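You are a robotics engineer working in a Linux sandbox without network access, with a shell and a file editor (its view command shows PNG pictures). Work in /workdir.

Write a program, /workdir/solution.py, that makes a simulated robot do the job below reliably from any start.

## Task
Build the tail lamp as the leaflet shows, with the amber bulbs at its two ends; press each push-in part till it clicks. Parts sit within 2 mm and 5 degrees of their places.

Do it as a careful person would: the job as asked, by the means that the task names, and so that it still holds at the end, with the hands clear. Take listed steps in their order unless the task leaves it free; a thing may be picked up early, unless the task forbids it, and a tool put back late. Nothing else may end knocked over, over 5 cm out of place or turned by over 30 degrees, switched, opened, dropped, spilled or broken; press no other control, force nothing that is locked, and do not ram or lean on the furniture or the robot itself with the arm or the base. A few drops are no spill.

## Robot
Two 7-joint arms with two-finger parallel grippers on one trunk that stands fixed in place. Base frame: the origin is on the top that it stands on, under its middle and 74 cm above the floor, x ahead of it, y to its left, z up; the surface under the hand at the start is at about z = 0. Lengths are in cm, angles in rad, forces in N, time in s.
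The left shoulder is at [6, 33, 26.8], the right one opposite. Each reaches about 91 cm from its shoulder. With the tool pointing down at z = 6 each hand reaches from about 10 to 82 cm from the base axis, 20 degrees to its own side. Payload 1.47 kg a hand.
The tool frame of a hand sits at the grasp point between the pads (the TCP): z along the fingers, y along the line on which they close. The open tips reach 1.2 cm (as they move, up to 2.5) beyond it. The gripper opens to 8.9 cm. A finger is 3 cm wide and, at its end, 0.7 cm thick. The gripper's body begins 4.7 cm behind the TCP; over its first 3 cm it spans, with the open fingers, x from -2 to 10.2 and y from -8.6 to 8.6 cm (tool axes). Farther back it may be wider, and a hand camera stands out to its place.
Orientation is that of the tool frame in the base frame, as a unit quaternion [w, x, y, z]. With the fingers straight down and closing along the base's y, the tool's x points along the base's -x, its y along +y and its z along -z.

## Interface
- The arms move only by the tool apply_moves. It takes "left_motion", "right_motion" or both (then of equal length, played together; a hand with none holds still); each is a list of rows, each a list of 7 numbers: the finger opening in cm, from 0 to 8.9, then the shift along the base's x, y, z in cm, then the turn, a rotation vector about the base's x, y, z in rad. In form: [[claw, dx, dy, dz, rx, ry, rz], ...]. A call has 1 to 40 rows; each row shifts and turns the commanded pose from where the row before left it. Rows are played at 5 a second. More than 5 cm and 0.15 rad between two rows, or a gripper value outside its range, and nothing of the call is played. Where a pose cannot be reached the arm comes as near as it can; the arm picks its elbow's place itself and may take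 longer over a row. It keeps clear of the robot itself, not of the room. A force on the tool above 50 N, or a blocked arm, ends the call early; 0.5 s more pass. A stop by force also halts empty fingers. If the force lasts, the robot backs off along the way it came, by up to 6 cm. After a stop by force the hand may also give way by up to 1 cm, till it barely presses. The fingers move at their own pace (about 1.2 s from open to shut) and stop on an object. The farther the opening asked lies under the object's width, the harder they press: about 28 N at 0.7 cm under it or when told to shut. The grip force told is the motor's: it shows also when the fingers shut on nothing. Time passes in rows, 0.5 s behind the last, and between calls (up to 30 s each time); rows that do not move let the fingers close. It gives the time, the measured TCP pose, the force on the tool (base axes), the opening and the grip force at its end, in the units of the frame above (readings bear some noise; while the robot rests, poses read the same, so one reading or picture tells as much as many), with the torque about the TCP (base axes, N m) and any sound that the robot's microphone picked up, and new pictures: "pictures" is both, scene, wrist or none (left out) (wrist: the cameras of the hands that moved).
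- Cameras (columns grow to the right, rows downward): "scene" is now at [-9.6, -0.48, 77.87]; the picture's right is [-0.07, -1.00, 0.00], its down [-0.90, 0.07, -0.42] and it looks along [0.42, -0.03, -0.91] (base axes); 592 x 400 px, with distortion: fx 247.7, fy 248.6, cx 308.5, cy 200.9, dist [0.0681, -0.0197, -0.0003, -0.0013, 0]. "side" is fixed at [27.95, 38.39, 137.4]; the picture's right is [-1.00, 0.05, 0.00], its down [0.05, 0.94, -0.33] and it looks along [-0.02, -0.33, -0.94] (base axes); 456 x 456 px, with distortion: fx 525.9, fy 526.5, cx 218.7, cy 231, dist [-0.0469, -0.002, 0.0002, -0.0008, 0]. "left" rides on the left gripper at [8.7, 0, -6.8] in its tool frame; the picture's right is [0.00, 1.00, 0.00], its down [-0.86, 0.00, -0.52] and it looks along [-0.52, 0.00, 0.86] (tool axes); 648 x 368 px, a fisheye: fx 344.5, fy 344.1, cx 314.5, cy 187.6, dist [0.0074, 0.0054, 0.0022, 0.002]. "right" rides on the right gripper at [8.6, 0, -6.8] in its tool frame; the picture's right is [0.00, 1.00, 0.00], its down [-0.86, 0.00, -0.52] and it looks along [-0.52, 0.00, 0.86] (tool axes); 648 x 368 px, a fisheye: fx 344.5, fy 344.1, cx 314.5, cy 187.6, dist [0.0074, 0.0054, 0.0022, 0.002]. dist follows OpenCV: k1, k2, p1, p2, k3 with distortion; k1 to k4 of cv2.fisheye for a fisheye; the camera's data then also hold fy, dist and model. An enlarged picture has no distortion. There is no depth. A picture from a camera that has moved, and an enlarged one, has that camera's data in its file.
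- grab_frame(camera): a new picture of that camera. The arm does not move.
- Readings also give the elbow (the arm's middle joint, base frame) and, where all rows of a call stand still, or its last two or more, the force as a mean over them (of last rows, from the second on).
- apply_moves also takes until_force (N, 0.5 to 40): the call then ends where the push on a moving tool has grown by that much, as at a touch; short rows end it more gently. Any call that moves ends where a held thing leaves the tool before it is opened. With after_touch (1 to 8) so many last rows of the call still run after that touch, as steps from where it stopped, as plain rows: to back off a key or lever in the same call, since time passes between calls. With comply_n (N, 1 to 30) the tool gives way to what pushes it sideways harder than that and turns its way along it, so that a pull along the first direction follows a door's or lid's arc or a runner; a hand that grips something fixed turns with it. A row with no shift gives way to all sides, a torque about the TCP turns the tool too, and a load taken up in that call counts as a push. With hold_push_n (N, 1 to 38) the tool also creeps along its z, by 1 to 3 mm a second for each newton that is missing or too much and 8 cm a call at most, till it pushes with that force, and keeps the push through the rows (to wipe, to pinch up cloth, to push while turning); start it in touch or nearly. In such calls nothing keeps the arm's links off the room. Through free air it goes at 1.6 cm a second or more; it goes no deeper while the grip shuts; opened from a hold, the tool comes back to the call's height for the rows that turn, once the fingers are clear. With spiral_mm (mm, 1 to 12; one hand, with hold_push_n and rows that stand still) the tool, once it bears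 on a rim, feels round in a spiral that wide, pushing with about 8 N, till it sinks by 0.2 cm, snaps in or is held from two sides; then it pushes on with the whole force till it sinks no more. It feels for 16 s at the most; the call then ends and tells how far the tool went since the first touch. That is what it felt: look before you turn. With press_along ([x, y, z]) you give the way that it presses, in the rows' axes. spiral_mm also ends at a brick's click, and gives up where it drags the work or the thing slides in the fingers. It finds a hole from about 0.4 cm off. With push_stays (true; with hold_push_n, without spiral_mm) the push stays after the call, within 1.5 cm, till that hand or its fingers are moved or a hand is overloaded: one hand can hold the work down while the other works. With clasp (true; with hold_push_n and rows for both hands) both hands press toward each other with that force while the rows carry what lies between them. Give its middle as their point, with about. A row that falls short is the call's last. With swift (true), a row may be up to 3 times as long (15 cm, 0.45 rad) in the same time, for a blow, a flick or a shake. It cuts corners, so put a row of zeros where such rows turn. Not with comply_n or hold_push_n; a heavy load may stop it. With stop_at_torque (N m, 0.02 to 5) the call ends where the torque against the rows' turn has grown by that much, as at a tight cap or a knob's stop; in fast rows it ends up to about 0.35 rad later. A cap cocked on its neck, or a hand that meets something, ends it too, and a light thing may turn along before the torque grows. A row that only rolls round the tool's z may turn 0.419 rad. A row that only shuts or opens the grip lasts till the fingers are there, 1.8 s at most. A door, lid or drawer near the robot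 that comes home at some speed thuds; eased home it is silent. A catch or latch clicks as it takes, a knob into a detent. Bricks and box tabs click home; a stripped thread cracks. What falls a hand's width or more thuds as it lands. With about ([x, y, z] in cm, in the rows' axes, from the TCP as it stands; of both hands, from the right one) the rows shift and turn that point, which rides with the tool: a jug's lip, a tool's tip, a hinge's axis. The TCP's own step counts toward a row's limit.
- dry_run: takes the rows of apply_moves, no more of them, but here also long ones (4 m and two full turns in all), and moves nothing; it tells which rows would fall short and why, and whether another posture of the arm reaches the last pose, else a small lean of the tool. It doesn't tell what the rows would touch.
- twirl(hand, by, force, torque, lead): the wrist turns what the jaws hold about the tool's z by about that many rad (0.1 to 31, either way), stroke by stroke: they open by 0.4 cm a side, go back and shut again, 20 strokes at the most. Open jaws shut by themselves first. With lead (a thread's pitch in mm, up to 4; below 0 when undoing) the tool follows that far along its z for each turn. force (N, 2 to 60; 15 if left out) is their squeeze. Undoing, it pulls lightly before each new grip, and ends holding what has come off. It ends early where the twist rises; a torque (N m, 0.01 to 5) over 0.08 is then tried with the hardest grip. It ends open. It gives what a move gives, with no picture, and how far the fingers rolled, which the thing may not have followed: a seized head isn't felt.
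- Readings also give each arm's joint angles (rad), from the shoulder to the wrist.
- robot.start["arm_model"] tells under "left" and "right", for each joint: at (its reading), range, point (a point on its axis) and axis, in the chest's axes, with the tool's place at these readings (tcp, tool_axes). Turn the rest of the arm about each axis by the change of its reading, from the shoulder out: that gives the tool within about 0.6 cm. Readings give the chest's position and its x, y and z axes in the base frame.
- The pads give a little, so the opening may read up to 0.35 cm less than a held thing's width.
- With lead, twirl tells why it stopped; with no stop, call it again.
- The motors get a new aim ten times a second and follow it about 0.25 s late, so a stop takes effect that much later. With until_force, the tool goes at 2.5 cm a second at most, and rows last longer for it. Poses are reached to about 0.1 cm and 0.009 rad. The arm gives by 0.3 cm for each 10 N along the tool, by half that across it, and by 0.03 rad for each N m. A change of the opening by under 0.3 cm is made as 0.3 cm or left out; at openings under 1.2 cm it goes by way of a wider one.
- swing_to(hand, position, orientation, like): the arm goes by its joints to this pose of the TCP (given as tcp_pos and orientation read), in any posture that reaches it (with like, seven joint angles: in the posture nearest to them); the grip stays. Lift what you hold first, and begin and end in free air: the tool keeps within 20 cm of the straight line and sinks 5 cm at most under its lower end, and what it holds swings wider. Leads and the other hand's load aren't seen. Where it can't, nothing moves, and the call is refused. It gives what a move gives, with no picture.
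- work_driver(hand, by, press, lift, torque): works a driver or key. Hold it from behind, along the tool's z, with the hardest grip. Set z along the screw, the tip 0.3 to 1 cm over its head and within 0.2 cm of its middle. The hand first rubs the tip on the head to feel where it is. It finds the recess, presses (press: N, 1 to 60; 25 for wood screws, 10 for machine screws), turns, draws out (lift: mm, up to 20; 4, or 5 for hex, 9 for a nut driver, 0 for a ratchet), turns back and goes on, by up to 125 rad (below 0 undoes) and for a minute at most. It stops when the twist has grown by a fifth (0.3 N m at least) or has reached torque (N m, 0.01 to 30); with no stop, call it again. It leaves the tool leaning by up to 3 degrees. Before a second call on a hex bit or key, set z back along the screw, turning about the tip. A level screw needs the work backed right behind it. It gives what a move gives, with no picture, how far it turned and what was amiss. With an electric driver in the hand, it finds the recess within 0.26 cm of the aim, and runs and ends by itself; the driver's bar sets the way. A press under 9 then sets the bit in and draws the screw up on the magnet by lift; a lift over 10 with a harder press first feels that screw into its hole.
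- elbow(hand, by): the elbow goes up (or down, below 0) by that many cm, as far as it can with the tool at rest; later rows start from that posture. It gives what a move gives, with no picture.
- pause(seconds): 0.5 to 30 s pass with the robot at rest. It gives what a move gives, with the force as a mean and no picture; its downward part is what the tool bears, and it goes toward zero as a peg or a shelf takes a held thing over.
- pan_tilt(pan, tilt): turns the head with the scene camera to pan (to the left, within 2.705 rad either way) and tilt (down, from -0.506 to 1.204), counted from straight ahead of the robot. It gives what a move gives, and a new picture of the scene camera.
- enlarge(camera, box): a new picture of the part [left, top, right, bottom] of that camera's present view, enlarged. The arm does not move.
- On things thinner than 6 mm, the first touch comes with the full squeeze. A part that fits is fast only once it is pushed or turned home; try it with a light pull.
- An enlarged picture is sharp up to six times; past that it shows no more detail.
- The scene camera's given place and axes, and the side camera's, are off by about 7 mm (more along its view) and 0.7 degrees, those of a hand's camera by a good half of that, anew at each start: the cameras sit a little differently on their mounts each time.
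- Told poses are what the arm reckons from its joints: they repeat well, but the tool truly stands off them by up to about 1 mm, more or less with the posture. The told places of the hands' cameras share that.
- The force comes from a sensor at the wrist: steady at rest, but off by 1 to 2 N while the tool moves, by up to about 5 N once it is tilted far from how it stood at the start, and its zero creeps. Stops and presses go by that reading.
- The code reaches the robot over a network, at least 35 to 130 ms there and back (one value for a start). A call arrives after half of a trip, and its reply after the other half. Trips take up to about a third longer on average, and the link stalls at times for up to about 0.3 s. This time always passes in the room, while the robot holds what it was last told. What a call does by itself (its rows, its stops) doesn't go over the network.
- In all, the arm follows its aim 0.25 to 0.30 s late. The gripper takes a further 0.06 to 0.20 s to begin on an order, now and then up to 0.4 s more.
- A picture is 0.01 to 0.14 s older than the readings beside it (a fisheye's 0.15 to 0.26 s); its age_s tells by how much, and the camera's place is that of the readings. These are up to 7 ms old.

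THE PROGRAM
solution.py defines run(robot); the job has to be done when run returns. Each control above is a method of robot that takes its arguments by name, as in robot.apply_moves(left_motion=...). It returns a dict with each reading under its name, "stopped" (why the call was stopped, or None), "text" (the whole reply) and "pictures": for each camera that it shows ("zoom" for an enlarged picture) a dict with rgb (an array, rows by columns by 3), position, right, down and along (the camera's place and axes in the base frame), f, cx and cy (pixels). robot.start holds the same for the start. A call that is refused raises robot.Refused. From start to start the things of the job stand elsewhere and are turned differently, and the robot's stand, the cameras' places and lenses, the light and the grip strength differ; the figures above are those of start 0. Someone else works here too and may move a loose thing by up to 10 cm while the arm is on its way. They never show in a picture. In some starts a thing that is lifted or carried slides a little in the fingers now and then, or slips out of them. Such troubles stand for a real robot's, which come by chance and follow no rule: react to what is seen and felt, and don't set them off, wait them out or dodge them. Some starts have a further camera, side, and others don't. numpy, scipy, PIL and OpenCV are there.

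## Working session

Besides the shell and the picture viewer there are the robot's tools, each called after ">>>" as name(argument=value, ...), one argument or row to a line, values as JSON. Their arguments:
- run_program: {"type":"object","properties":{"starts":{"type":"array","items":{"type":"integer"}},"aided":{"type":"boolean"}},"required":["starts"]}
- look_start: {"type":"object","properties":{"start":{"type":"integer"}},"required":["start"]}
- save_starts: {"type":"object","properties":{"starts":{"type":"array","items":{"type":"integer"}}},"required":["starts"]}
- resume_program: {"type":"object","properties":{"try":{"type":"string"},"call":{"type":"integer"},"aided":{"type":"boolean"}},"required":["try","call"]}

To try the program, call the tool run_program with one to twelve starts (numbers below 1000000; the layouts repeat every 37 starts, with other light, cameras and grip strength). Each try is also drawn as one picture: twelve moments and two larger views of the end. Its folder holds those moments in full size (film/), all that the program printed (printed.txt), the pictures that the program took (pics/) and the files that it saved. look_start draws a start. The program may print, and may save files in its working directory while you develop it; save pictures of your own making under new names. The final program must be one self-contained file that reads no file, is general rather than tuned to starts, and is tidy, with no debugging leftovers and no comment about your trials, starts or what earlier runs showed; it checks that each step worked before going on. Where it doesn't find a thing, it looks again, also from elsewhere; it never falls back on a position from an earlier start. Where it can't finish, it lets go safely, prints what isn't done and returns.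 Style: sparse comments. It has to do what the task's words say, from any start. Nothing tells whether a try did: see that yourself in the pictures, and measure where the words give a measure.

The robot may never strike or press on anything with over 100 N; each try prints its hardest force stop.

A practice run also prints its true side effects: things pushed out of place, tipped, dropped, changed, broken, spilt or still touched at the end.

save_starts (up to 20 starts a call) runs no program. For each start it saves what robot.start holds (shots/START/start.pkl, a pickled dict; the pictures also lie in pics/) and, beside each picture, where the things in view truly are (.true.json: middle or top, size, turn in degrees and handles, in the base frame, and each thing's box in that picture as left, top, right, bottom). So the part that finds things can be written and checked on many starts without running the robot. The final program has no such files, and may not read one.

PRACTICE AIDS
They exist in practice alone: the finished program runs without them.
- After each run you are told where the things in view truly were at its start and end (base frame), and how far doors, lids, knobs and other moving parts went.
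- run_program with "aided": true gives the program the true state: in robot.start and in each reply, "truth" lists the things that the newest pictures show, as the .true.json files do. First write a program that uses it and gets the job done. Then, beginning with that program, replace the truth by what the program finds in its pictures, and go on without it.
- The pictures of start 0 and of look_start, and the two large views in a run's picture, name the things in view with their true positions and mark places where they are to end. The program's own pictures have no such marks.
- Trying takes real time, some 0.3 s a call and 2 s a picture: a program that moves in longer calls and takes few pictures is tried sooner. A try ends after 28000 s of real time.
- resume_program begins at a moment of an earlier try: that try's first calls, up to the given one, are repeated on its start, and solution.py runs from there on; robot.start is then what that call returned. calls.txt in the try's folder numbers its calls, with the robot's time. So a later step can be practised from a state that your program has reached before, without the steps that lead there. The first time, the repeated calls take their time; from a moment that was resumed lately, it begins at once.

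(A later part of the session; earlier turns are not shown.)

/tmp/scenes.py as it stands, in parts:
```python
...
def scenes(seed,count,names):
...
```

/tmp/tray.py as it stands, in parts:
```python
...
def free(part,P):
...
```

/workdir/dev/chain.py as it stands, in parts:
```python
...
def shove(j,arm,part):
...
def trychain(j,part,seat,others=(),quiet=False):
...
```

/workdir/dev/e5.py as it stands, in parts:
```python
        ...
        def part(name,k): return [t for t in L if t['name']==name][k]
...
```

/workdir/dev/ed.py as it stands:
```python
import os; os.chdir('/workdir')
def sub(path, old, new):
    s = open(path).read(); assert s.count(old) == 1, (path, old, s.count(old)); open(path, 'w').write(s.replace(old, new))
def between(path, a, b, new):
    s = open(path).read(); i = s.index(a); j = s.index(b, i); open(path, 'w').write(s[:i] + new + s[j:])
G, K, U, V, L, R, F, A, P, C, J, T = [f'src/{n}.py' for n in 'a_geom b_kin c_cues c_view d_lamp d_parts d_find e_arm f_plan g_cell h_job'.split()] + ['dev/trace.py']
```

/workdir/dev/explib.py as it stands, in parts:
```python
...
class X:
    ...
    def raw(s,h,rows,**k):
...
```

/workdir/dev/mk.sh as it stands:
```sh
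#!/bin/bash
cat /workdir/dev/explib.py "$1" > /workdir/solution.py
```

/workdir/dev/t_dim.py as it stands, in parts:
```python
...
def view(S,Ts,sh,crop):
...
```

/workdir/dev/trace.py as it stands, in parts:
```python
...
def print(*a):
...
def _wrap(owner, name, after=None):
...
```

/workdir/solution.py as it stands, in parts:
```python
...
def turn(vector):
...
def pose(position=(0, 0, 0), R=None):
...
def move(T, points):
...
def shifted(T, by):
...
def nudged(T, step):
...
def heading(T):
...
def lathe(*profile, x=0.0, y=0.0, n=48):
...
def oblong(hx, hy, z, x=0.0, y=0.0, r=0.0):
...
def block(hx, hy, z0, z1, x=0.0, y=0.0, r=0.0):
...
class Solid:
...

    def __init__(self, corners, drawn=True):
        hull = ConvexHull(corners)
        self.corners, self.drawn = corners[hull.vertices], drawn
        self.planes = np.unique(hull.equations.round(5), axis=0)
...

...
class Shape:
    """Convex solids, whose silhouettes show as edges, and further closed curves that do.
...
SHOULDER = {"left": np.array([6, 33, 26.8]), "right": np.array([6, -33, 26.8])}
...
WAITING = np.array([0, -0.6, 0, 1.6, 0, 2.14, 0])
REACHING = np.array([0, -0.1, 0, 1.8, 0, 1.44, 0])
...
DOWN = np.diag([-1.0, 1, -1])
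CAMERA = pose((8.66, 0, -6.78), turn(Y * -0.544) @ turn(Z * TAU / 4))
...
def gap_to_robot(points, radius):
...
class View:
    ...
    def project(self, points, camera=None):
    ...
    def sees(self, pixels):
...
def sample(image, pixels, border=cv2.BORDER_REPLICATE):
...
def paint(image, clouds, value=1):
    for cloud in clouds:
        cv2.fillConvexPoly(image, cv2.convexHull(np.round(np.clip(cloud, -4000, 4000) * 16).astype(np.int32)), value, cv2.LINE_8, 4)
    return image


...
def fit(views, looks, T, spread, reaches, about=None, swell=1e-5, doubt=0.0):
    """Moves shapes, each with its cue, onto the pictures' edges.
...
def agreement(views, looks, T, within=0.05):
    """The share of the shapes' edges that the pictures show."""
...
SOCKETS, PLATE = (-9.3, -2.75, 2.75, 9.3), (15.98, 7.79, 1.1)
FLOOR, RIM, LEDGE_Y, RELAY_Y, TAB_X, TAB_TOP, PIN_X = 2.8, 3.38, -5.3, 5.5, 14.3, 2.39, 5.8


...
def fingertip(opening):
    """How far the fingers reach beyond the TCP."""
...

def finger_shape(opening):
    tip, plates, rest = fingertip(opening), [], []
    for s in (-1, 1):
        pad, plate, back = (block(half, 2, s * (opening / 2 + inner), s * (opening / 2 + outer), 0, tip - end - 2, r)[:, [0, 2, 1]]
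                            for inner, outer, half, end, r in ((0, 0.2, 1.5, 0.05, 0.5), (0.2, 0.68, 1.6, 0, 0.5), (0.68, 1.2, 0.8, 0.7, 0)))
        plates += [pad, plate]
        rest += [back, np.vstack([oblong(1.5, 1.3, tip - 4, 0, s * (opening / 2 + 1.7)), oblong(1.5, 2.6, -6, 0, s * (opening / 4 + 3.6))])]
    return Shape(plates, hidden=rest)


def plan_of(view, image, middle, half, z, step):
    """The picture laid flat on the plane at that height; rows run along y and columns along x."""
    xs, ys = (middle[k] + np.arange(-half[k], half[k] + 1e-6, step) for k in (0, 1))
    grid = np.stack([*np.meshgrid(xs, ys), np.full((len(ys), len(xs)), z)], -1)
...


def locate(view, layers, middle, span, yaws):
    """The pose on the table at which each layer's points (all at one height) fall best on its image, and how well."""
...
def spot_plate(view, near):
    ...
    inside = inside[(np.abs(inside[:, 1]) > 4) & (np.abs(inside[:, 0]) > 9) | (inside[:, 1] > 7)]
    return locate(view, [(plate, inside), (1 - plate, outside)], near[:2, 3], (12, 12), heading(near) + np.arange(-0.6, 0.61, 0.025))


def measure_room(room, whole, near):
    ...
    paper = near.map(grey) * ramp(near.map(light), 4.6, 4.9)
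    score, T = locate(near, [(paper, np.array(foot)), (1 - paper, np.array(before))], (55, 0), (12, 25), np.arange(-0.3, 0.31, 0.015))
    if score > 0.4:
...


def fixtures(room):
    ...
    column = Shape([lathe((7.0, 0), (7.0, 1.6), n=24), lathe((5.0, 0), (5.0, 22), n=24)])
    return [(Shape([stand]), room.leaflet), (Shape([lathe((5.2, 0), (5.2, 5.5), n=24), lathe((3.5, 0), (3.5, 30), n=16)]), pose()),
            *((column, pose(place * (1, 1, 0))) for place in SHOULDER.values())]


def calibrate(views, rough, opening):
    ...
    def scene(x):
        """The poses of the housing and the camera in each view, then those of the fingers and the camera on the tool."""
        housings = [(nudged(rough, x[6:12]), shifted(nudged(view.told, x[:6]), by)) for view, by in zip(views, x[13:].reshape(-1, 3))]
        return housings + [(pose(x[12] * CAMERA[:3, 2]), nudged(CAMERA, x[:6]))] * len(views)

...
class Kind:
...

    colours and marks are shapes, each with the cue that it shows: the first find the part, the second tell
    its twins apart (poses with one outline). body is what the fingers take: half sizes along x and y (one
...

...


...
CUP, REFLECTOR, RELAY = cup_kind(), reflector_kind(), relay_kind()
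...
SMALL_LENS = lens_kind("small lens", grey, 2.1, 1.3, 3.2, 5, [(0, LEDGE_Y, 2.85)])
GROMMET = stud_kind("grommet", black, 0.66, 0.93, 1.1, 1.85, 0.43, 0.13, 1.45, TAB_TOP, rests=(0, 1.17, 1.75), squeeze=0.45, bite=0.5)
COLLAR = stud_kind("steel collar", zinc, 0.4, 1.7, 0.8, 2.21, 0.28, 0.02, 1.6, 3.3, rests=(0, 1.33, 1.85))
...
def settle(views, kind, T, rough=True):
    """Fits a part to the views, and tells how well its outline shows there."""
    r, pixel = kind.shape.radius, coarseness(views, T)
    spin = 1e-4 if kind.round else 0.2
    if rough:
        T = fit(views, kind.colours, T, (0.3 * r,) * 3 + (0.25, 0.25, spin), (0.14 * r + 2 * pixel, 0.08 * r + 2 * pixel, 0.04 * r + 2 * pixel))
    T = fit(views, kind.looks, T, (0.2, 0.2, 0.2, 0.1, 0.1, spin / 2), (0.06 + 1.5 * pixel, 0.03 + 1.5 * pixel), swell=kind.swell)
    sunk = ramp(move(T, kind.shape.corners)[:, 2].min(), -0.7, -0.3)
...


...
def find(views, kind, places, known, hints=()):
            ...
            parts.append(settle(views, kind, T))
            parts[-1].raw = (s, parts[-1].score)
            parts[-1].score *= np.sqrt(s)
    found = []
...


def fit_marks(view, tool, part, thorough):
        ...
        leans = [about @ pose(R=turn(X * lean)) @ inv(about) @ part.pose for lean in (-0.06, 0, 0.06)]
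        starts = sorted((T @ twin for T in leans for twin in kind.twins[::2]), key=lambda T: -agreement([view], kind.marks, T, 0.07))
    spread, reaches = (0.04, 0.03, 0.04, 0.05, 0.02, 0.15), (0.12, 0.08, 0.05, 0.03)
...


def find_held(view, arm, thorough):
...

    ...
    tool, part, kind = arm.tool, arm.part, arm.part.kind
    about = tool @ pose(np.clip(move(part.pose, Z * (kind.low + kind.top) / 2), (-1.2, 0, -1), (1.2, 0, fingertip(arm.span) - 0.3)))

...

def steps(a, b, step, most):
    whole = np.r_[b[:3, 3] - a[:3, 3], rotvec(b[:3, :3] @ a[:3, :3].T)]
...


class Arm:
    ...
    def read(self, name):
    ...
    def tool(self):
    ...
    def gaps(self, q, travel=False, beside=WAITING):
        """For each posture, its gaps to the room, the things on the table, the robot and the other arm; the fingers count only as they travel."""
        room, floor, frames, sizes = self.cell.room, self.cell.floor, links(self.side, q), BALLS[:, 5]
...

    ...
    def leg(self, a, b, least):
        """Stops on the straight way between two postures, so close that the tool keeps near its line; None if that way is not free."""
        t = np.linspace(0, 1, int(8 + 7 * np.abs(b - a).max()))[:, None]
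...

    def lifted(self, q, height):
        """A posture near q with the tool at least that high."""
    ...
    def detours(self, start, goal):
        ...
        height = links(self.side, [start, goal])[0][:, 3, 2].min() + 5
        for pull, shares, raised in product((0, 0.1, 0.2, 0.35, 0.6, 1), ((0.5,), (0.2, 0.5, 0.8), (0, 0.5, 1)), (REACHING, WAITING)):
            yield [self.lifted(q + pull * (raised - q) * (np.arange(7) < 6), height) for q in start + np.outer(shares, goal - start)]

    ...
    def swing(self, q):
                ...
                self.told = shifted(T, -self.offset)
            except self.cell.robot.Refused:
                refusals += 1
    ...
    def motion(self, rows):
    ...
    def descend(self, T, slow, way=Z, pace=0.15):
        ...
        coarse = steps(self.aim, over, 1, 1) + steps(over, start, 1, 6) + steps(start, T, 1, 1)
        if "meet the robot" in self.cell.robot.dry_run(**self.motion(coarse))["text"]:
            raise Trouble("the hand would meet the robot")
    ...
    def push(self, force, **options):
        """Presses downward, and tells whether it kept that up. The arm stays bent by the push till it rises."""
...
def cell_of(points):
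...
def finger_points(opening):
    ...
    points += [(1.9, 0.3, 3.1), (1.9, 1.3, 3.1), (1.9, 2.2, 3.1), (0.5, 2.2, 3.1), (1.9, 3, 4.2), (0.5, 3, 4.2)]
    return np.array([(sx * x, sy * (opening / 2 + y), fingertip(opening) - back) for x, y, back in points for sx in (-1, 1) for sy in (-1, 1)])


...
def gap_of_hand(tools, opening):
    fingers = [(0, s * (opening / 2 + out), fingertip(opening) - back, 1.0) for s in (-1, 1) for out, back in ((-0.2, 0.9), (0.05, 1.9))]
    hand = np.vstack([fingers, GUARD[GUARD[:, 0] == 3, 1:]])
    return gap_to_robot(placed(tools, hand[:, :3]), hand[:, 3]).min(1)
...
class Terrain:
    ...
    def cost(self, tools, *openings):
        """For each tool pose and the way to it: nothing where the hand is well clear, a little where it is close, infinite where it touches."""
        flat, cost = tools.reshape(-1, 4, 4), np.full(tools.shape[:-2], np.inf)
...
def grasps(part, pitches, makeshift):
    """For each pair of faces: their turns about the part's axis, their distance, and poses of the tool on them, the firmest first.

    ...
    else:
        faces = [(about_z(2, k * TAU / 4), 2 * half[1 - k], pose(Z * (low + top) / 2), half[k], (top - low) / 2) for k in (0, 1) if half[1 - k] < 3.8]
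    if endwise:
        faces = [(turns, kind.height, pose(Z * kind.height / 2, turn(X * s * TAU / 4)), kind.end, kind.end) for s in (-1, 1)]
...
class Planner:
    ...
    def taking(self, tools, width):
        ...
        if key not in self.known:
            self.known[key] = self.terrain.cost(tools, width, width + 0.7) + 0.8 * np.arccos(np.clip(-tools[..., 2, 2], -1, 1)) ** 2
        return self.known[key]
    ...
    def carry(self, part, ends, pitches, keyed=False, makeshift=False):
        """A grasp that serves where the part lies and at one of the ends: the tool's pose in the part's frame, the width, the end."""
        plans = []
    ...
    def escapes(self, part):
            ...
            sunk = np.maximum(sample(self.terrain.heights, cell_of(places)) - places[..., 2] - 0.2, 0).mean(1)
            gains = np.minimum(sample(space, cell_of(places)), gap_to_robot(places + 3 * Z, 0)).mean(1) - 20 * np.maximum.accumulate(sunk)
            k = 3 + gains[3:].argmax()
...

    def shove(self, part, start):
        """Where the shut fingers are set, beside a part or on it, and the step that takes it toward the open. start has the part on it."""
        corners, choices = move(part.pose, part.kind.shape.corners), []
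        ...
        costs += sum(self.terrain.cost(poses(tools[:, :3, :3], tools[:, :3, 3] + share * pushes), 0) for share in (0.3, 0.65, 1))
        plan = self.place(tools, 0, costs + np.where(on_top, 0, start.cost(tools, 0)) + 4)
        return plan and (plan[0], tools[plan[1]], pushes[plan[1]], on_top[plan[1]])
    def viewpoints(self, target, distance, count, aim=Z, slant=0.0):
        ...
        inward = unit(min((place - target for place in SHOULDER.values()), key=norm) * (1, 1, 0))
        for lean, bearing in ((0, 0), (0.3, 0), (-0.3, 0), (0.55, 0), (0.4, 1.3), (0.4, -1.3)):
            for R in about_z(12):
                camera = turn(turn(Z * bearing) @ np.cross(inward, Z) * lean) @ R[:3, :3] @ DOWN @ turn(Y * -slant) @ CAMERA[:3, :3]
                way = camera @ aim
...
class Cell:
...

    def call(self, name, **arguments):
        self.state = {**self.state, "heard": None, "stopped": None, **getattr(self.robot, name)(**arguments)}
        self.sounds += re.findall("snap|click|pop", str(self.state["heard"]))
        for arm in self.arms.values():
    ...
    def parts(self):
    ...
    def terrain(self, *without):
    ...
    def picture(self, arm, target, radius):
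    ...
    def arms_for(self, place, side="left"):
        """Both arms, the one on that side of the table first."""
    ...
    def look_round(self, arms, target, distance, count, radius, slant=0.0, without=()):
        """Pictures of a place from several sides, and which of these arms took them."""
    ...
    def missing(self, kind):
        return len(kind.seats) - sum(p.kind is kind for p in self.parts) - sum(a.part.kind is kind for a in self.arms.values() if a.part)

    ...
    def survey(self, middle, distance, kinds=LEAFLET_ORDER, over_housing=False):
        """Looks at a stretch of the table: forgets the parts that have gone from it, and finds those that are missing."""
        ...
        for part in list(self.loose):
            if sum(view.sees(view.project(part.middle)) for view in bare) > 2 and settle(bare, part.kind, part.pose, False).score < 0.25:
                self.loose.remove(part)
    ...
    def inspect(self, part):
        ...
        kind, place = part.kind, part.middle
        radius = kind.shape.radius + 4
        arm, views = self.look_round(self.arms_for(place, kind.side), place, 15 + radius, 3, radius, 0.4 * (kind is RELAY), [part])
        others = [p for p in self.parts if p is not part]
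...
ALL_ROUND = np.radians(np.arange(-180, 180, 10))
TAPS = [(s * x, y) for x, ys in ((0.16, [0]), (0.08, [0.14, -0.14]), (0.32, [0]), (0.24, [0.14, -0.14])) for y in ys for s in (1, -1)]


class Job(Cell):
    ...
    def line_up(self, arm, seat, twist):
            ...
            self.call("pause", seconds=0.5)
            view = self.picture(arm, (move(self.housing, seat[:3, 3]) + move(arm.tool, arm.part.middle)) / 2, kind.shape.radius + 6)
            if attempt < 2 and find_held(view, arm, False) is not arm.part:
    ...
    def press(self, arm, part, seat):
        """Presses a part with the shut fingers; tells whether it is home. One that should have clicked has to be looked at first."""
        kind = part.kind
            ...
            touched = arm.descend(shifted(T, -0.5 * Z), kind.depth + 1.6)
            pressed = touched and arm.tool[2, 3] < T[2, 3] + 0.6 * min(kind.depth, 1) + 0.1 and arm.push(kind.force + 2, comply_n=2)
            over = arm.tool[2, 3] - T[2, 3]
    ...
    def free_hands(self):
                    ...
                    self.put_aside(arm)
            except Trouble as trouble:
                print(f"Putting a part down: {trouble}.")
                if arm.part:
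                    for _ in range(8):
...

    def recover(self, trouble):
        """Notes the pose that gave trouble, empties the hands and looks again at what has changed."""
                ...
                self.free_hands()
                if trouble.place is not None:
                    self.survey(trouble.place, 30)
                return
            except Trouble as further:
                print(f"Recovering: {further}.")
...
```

```bash
cd /workdir; cat dev/trace.py dev/go_on.py | cut -c1-240
```

```text
# ---- development trace (never part of the final program)
import os, sys, resource, pickle, time, traceback, builtins
cv2.setNumThreads(1)
np.set_printoptions(precision=2, suppress=True, linewidth=200)
_LOG = None; _N = [0]; _PICS = []; _T0 = time.time(); _ALL = []; _SW = []
def _log(*a):
    builtins.print(*a, file=_LOG, flush=True)
def print(*a):
    _log('##', *a); _ALL.append(f'{_N[0]}:' + ' '.join(map(str, a)).replace('Trying again: ', ''))
def _p(T): return f'{T[:3,3]} t{np.degrees(tilt(T)):.0f} y{np.degrees(heading(T)):.0f}'
def _fmt(x):
    if isinstance(x, Part): return f'<{x.kind.name} {x.middle} t{np.degrees(tilt(x.pose)):.0f} y{np.degrees(heading(x.pose)):.0f} s{x.score:.2f}>'
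    if isinstance(x, Kind): return x.name
    if isinstance(x, Arm): return x.side
    if isinstance(x, View): return f'V{getattr(x,"n","")}'
    if isinstance(x, np.ndarray): return '{' + _p(x) + '}' if x.shape == (4, 4) else str(x) if x.size < 8 else f'array{x.shape}'
    if isinstance(x, (list, tuple)): return '[' + ' '.join(_fmt(y) for y in x[:5]) + ']'
    if isinstance(x, float): return f'{x:.2f}'
    return str(x)[:40]
_call = Cell.call
def _traced(self, name, **k):
    _N[0] += 1
    q0 = self.arms[k['hand']].joints if 'hand' in k else None
    try: return _call(self, name, **k)
    except self.robot.Refused as e:
        _log(f'  {_N[0]} {name} REFUSED', str(e)[:200]); raise
    finally:
        side = k.get('hand') or ('left' if 'left_motion' in k else 'right' if 'right_motion' in k else None)
        if name == 'swing_to': _SW.append((side, q0, k['like'], self.arms[side].joints, self.arms[side].other.joints))
        if not side and self.state['heard']: _log(f'  {_N[0]} {name} HEARD', self.state['heard'])
        if side:
            a = self.arms[side]; s = self.state
            o = ' '.join(f'{x}={y}' for x, y in k.items() if x in ('until_force', 'hold_push_n', 'spiral_mm'))
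            d = np.sum(k[side + '_motion'], 0)[1:4] if name == 'apply_moves' else ''
            _log(f'  {_N[0]} {name[:5]} {side[0]} {d} {o} -> {a.tool[:3,3]} t{np.degrees(np.arccos(min(1,-a.tool[2,2]))):.0f} F{a.read("force")} w{a.width:.2f} g{a.read("grip_force"):.0f}', 'HEARD ' + str(s['heard']) if s['heard'] else '', 
        if name == 'enlarge':
            _PICS.append(dict(n=_N[0], cam=k['camera'], tag='', pic={x: y for x, y in self.state['pictures']['zoom'].items() if x != 'rgb'}, truth=self.state.get('truth')))
Cell.call = _traced
_picture = Cell.picture
def _tpicture(self, arm, target, radius):
    v = _picture(self, arm, target, radius); v.n = len(_PICS) - 1
    _PICS[-1].update(tag=sys._getframe(1).f_code.co_name + '/' + sys._getframe(2).f_code.co_name, mount=arm.mount, white=arm.white, tool=arm.tool, width=arm.width, housing=self.housing, leaflet=(self.room.leaflet, self.room.half),
                     held=arm.part and (arm.part.kind.name, arm.part.pose, arm.part.score), fits=[])
    return v
Cell.picture = _tpicture
def _wrap(owner, name, after=None):
    f = getattr(owner, name) if owner else globals()[name]
    def g(*a, **k):
        args = ' '.join(_fmt(x) for x in (a[1:] if owner else a[:2] if name == 'find' else a[:1] if name in ('find_held', 'refit_housing', 'best_twin') else a)); t = time.process_time()
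        if owner in (Job, Cell): _log(f'> {name} {args}')
        r = f(*a, **k)
        extra = after(a, r) if after else ''
        if r is not None or extra or owner not in (Job, Cell): _log(f'< {name}', '' if owner in (Job, Cell) else args, '=', _fmt(r), extra or '', f'{time.process_time() - t:.1f}s')
        return r
    setattr(owner, name, g) if owner else globals().__setitem__(name, g)
def _inspected(a, r):
    for v in r[1]: _PICS[v.n]['fits'].append((a[1].kind.name, a[1].pose))
    return _fmt(a[1])
def _surveyed(a, r):
    for p in _PICS[-4:]: p['fits'] = [(q.kind.name, q.pose) for q in a[0].loose]
    return '\n   ' + '\n   '.join(_fmt(p) for p in a[0].loose) + '\n   doubtful ' + ' '.join(_fmt(p) for p in a[0].doubtful)
def _held(a, r):
    _PICS[a[0].n]['fits'].append((r.kind.name, a[1].tool @ r.pose)); d = r.pose @ inv(a[1].part.pose)
    return f'moved {r.middle - a[1].part.middle} {rotvec(d[:3,:3])}'
def _housed(a, r):
    for v in a[0]: _PICS[v.n]['fits'].append(('housing', r[0]))
    return f'moved {move(r[0], a[2]) - move(a[1], a[2])} {difference(a[1], r[0])[5]:.3f}'
for _n in ('pick', 'insert', 'press', 'restage', 'make_room', 'shove', 'put_aside', 'work_on', 'standing_out', 'set_down'): _wrap(Job, _n)
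_wrap(Job, 'line_up')
_wrap(Cell, 'inspect', _inspected); _wrap(Cell, 'survey', _surveyed); _wrap(Cell, 'search'); _wrap(Cell, 'refind_housing')
_wrap(Planner, 'direct', lambda a, r: r and f'pitch {np.degrees(np.arcsin(-r[1][2,0])):.0f} tip {r[1][:3,3] + r[1][:3,2] * fingertip(r[2])} pick tilt {np.degrees(np.arccos(min(1,-(a[1].pose @ r[1])[2,2]))):.0f}')
_wrap(None, 'find', lambda a, r: ' '.join(f'{p.raw[0]:.2f}/{p.raw[1]:.2f}' for p in r[:6])); _wrap(None, 'find_held', _held); _wrap(None, 'refit_housing', _housed); _wrap(None, 'best_twin')
_wrap(None, 'calibrate', lambda a, r: r and f'{difference(np.eye(4), r[0])} agree {[round(agreement([v], [(HOUSING, None)], r[1]), 2) for v in a[0]]}')
_run = run
def run(robot):
    global _LOG
    _LOG = open('log.txt', 'w')
    try: _run(robot)
    except Exception:
        _log(traceback.format_exc()); _ALL.append(traceback.format_exc()[-700:])
    finally:
        pickle.dump(_PICS, open('log.pkl', 'wb')); pickle.dump(_SW, open('swings.pkl', 'wb'))
        builtins.print(f'{_N[0]} calls {len(_PICS)} pics {time.time() - _T0:.0f}s cpu {time.process_time():.0f}s {resource.getrusage(0).ru_maxrss >> 10}MB |', ' '.join(_ALL).replace('the ', '')[-600:])
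_persist = Job.persist
def _go_on(self, step, tries):
    if tries < 12: return _persist(self, step, tries)
    if not _persist(self, step, 9): print('GAVE UP')
    return True
Job.persist = _go_on
```

```bash
cd /workdir; cp solution.py /tmp/before.py; cat > /tmp/e.py <<'E'
exec(open('/workdir/dev/ed.py').read())
sub(V,"        cv2.fillConvexPoly(image, cv2.convexHull(np.round(np.clip(cloud, -4000, 4000) * 16).astype(np.int32)), value, cv2.LINE_8, 4)",
"        hull = cv2.convexHull(np.round(np.clip(cloud, -4000, 4000) * 16).astype(np.int32))\n        cv2.fillConvexPoly(image, hull, value, cv2.LINE_8, 4)")
sub(F,"        T = fit(views, kind.colours, T, (0.3 * r,) * 3 + (0.25, 0.25, spin), (0.14 * r + 2 * pixel, 0.08 * r + 2 * pixel, 0.04 * r + 2 * pixel))",
"        reaches = [share * r + 2 * pixel for share in (0.14, 0.08, 0.04)]\n        T = fit(views, kind.colours, T, (0.3 * r,) * 3 + (0.25, 0.25, twist), reaches)")
sub(F,"    spin = 1e-4 if kind.round else 0.2","    twist = 1e-4 if kind.round else 0.2")
sub(F,"0.1, 0.1, spin / 2)","0.1, 0.1, twist / 2)")
sub(F,"        starts = sorted((T @ twin for T in leans for twin in kind.twins[::2]), key=lambda T: -agreement([view], kind.marks, T, 0.07))",
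"        starts = [T @ twin for T in leans for twin in kind.twins[::2]]\n        starts.sort(key=lambda T: -agreement([view], kind.marks, T, 0.07))")
sub(F,"    about = tool @ pose(np.clip(move(part.pose, Z * (kind.low + kind.top) / 2), (-1.2, 0, -1), (1.2, 0, fingertip(arm.span) - 0.3)))",
"    waist = move(part.pose, Z * (kind.low + kind.top) / 2)\n    about = tool @ pose(np.clip(waist, (-1.2, 0, -1), (1.2, 0, fingertip(arm.span) - 0.3)))")
sub(F,"            parts[-1].raw = (s, parts[-1].score)\n","")
between(L,"def finger_shape","def plan_of",'''def finger_shape(opening):
    tip, gap, plates, rest = fingertip(opening), opening / 2, [], []
    layers = (0, 0.2, 1.5, 0.05, 0.5), (0.2, 0.68, 1.6, 0, 0.5), (0.68, 1.2, 0.8, 0.7, 0)
    for s in (-1, 1):
        pad, plate, back = (block(half, 2, s * (gap + inner), s * (gap + outer), 0, tip - end - 2, r)[:, [0, 2, 1]]
                            for inner, outer, half, end, r in layers)
        lever = np.vstack([oblong(1.5, 1.3, tip - 4, 0, s * (gap + 1.7)), oblong(1.5, 2.6, -6, 0, s * (gap / 2 + 3.6))])
        plates += [pad, plate]
        rest += [back, lever]
    return Shape(plates, hidden=rest)


''')
sub(L,"    return locate(view, [(plate, inside), (1 - plate, outside)], near[:2, 3], (12, 12), heading(near) + np.arange(-0.6, 0.61, 0.025))",
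"    yaws = heading(near) + np.arange(-0.6, 0.61, 0.025)\n    return locate(view, [(plate, inside), (1 - plate, outside)], near[:2, 3], (12, 12), yaws)")
sub(L,"    score, T = locate(near, [(paper, np.array(foot)), (1 - paper, np.array(before))], (55, 0), (12, 25), np.arange(-0.3, 0.31, 0.015))",
"    layers = [(paper, np.array(foot)), (1 - paper, np.array(before))]\n    score, T = locate(near, layers, (55, 0), (12, 25), np.arange(-0.3, 0.31, 0.015))")
sub(L,"""    return [(Shape([stand]), room.leaflet), (Shape([lathe((5.2, 0), (5.2, 5.5), n=24), lathe((3.5, 0), (3.5, 30), n=16)]), pose()),
            *((column, pose(place * (1, 1, 0))) for place in SHOULDER.values())]""",
"""    trunk = Shape([lathe((5.2, 0), (5.2, 5.5), n=24), lathe((3.5, 0), (3.5, 30), n=16)])
    return [(Shape([stand]), room.leaflet), (trunk, pose()), *((column, pose(place * (1, 1, 0))) for place in SHOULDER.values())]""")
sub(L,"""        housings = [(nudged(rough, x[6:12]), shifted(nudged(view.told, x[:6]), by)) for view, by in zip(views, x[13:].reshape(-1, 3))]
        return housings + [(pose(x[12] * CAMERA[:3, 2]), nudged(CAMERA, x[:6]))] * len(views)""",
"""        cameras = [shifted(nudged(view.told, x[:6]), by) for view, by in zip(views, x[13:].reshape(-1, 3))]
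        on_tool = pose(x[12] * CAMERA[:3, 2]), nudged(CAMERA, x[:6])
        return [(nudged(rough, x[6:12]), camera) for camera in cameras] + [on_tool] * len(views)""")
between(R,'    colours and marks are shapes','    def __init__','''    colours, marks: shapes, each with the cue that it shows; the first find the part, the second tell its twins apart
    twins, flips: poses with the same outline, and poses upside down that look much like it
    body: what the fingers take: half sizes along x and y (one radius if round), bottom and top
    stem, end: the same for one that stands on its head; the half size of the ends of one that may be taken between them
    entry: the height of the foot where it meets the mouth of its seat
    rests: the slopes at which it may be put down
    pitch, slant: the best lean of the fingers to its axis, and the greatest (in degrees) with which it is fitted
    bite, force: the least depth of a grasp, and the push that it takes to click"""

''')
sub(R,"TAB_TOP, rests=(0, 1.17, 1.75), squeeze=0.45, bite=0.5)","TAB_TOP,\n                    rests=(0, 1.17, 1.75), squeeze=0.45, bite=0.5)")
sub(A,'"""For each posture, its gaps to the room, the things on the table, the robot and the other arm; the fingers count only as they travel."""',
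'"""For each posture, its gaps to the room, the things, the robot and the other arm; the fingers count only in travel."""')
sub(A,'"""Stops on the straight way between two postures, so close that the tool keeps near its line; None if that way is not free."""',
'"""Stops on the straight way between two postures that keep the tool near its line; None if that way is not free."""')
sub(A,"""        for pull, shares, raised in product((0, 0.1, 0.2, 0.35, 0.6, 1), ((0.5,), (0.2, 0.5, 0.8), (0, 0.5, 1)), (REACHING, WAITING)):
            yield [self.lifted(q + pull * (raised - q) * (np.arange(7) < 6), height) for q in start + np.outer(shares, goal - start)]""",
"""        for pull, shares in product((0, 0.1, 0.2, 0.35, 0.6, 1), ((0.5,), (0.2, 0.5, 0.8), (0, 0.5, 1))):
            stops = start + np.outer(shares, goal - start)
            for raised in (REACHING, WAITING):
                yield [self.lifted(q + pull * (raised - q) * (np.arange(7) < 6), height) for q in stops]""")
sub(P,"    return np.array([(sx * x, sy * (opening / 2 + y), fingertip(opening) - back) for x, y, back in points for sx in (-1, 1) for sy in (-1, 1)])",
"    return np.array([(sx * x, sy * (opening / 2 + y), fingertip(opening) - back)\n                     for x, y, back in points for sx in (-1, 1) for sy in (-1, 1)])")
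sub(P,"fingertip(opening) - back, 1.0) for s in (-1, 1) for out","fingertip(opening) - back, 1.0)\n               for s in (-1, 1) for out")
sub(P,'"""For each tool pose and the way to it: nothing where the hand is well clear, a little where it is close, infinite where it touches."""',
'"""For each tool pose and the way to it: nothing where the hand is well clear, infinite where it touches."""')
sub(P,'"""For each pair of faces: their turns about the part\'s axis, their distance, and poses of the tool on them, the firmest first.',
'"""For each pair of faces: their turns about the part\'s axis, their distance, and tool poses on them, the firmest first.')
sub(P,"half[k], (top - low) / 2) for k in (0, 1) if half[1 - k] < 3.8]","half[k], (top - low) / 2)\n                 for k in (0, 1) if half[1 - k] < 3.8]")
sub(P,"            self.known[key] = self.terrain.cost(tools, width, width + 0.7) + 0.8 * np.arccos(np.clip(-tools[..., 2, 2], -1, 1)) ** 2",
"            lean = np.arccos(np.clip(-tools[..., 2, 2], -1, 1))\n            self.known[key] = self.terrain.cost(tools, width, width + 0.7) + 0.8 * lean ** 2")
sub(P,'"""A grasp that serves where the part lies and at one of the ends: the tool\'s pose in the part\'s frame, the width, the end."""',
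'"""A grasp that serves where the part lies and at one of the ends: its cost, the tool on the part, the width, the end."""')
sub(P,"            gains = np.minimum(sample(space, cell_of(places)), gap_to_robot(places + 3 * Z, 0)).mean(1) - 20 * np.maximum.accumulate(sunk)",
"            room = np.minimum(sample(space, cell_of(places)), gap_to_robot(places + 3 * Z, 0)).mean(1)\n            gains = room - 20 * np.maximum.accumulate(sunk)")
sub(P,'"""Where the shut fingers are set, beside a part or on it, and the step that takes it toward the open. start has the part on it."""',
'"""Where the shut fingers are set, beside a part or on it, and the step that takes it toward the open."""')
sub(P,"def shove(self, part, start):","def shove(self, part, terrain_with_part):")
sub(P,"np.where(on_top, 0, start.cost(tools, 0))","np.where(on_top, 0, terrain_with_part.cost(tools, 0))")
sub(P,"                camera = turn(turn(Z * bearing) @ np.cross(inward, Z) * lean) @ R[:3, :3] @ DOWN @ turn(Y * -slant) @ CAMERA[:3, :3]",
"                camera = leaning @ R[:3, :3] @ DOWN @ turn(Y * -slant) @ CAMERA[:3, :3]")
sub(P,"(0.4, -1.3)):\n","(0.4, -1.3)):\n            leaning = turn(turn(Z * bearing) @ np.cross(inward, Z) * lean)\n")
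sub(C,"        return len(kind.seats) - sum(p.kind is kind for p in self.parts) - sum(a.part.kind is kind for a in self.arms.values() if a.part)",
"        held = [arm.part for arm in self.arms.values() if arm.part]\n        return len(kind.seats) - sum(part.kind is kind for part in self.parts + held)")
sub(C,"            if sum(view.sees(view.project(part.middle)) for view in bare) > 2 and settle(bare, part.kind, part.pose, False).score < 0.25:",
"            in_sight = sum(view.sees(view.project(part.middle)) for view in bare) > 2\n            if in_sight and settle(bare, part.kind, part.pose, False).score < 0.25:")
sub(C,"""        radius = kind.shape.radius + 4
        arm, views = self.look_round(self.arms_for(place, kind.side), place, 15 + radius, 3, radius, 0.4 * (kind is RELAY), [part])""",
"""        radius, slant = kind.shape.radius + 4, 0.4 * (kind is RELAY)
        arm, views = self.look_round(self.arms_for(place, kind.side), place, 15 + radius, 3, radius, slant, [part])""")
sub(J,"(0.24, [0.14, -0.14])) for y in ys for s in (1, -1)]","(0.24, [0.14, -0.14]))\n        for y in ys for s in (1, -1)]")
sub(J,"            view = self.picture(arm, (move(self.housing, seat[:3, 3]) + move(arm.tool, arm.part.middle)) / 2, kind.shape.radius + 6)",
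"            between = (move(self.housing, seat[:3, 3]) + move(arm.tool, arm.part.middle)) / 2\n            view = self.picture(arm, between, kind.shape.radius + 6)")
sub(J,'"""Presses a part with the shut fingers; tells whether it is home. One that should have clicked has to be looked at first."""',
'"""Presses a part with the shut fingers; tells whether it is home. One that fails to click has to be looked at again."""')
sub(J,"            pressed = touched and arm.tool[2, 3] < T[2, 3] + 0.6 * min(kind.depth, 1) + 0.1 and arm.push(kind.force + 2, comply_n=2)",
"            in_seat = arm.tool[2, 3] < T[2, 3] + 0.6 * min(kind.depth, 1) + 0.1\n            pressed = touched and in_seat and arm.push(kind.force + 2, comply_n=2)")
sub(T,"_wrap(None, 'find', lambda a, r: ' '.join(f'{p.raw[0]:.2f}/{p.raw[1]:.2f}' for p in r[:6]))","_wrap(None, 'find')")
# refusals and faults
sub(A,'''def steps(a, b''','''class Refusal(Trouble):
    """The robot did not take a call."""


# A picture in which nothing shows can make a fit fail.
FAULTS = (Trouble, ValueError, IndexError, cv2.error)


def steps(a, b''')
sub(A,"except self.cell.robot.Refused:","except Refusal:")
sub(A,'self.cell.robot.dry_run(**self.motion(coarse))["text"]','self.cell.ask("dry_run", **self.motion(coarse))["text"]')
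sub(C,'''    def call(self, name, **arguments):
        self.state = {**self.state, "heard": None, "stopped": None, **getattr(self.robot, name)(**arguments)}
''','''    def ask(self, name, **arguments):
        try:
            return getattr(self.robot, name)(**arguments)
        except self.robot.Refused as refused:
            raise Refusal(f"{name} was refused: {refused}") from None

    def call(self, name, **arguments):
        """Makes a call, keeps its readings, and checks that what was held is still held."""
        self.state = {**self.state, "heard": None, "stopped": None, **self.ask(name, **arguments)}
''')
sub(T,"except self.robot.Refused as e:","except Refusal as e:")
sub(J,"    def recover(self, trouble):","    def recover(self, place):")
sub(J,"""                if trouble.place is not None:
                    self.survey(trouble.place, 30)
                return
            except Trouble as further:""","""                if place is not None:
                    self.survey(place, 30)
                return
            except FAULTS as further:""")
sub(J,"""            except Trouble as trouble:
                print(f"Trying again: {trouble}.")
                self.recover(trouble)""","""            except FAULTS as trouble:
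                print(f"Trying again: {trouble}.")
                self.recover(getattr(trouble, "place", None))""")
E
python /tmp/e.py; ./mk.sh final; awk 'length>130{print FILENAME":"FNR": "length}' src/*.py; grep -n "Fake" dev/chain.py
```

```text
2163 solution.py
src/d_find.py:107: 131
24:Arm.swing,Arm.rows=_swing,_rows; Fake.dry_run=lambda s,**k:{'text':''}
```

```bash
cd /workdir; python - <<'E'
exec(open('/workdir/dev/ed.py').read())
sub(F,"    T = fit(views, kind.looks, T, (0.2, 0.2, 0.2, 0.1, 0.1, twist / 2), (0.06 + 1.5 * pixel, 0.03 + 1.5 * pixel), swell=kind.swell)",
"    reaches = (0.06 + 1.5 * pixel, 0.03 + 1.5 * pixel)\n    T = fit(views, kind.looks, T, (0.2, 0.2, 0.2, 0.1, 0.1, twist / 2), reaches, swell=kind.swell)")
E
cat > /tmp/t22.py <<'E'
exec(open('/tmp/scenes.py').read())
for j,p,seat,others in scenes(5,4,'sacr'): trychain(j,p,seat,others)
E
timeout 300 python /tmp/t22.py; ./mk.sh dev; git -C /workdir status 2>/dev/null | head -1; mkdir -p /tmp/bak36; cp -r src /tmp/bak36/
```

```text
steel collar [19.7 13.8  0.6] t76 y-0: l36 DIRECT gap 9.0 0s
small bulb [36.2 36.4  1.5] t90 y22: l15/0>[38. 14.]t90 l0/0>[44. 11.]t90 r60/30>[ 31. -15.]t0 r0 DIRECT gap 7.9 45s
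steel collar [26.4 44.2  0.6] t76 y-46: l48/30>[36. 14.]t0 l0 DIRECT gap 9.0 7s
small bulb [47.8 23.4  1.5] t90 y54: l60/30>[42. 14.]t0 l0 DIRECT gap 9.0 2s
2250 solution.py
```

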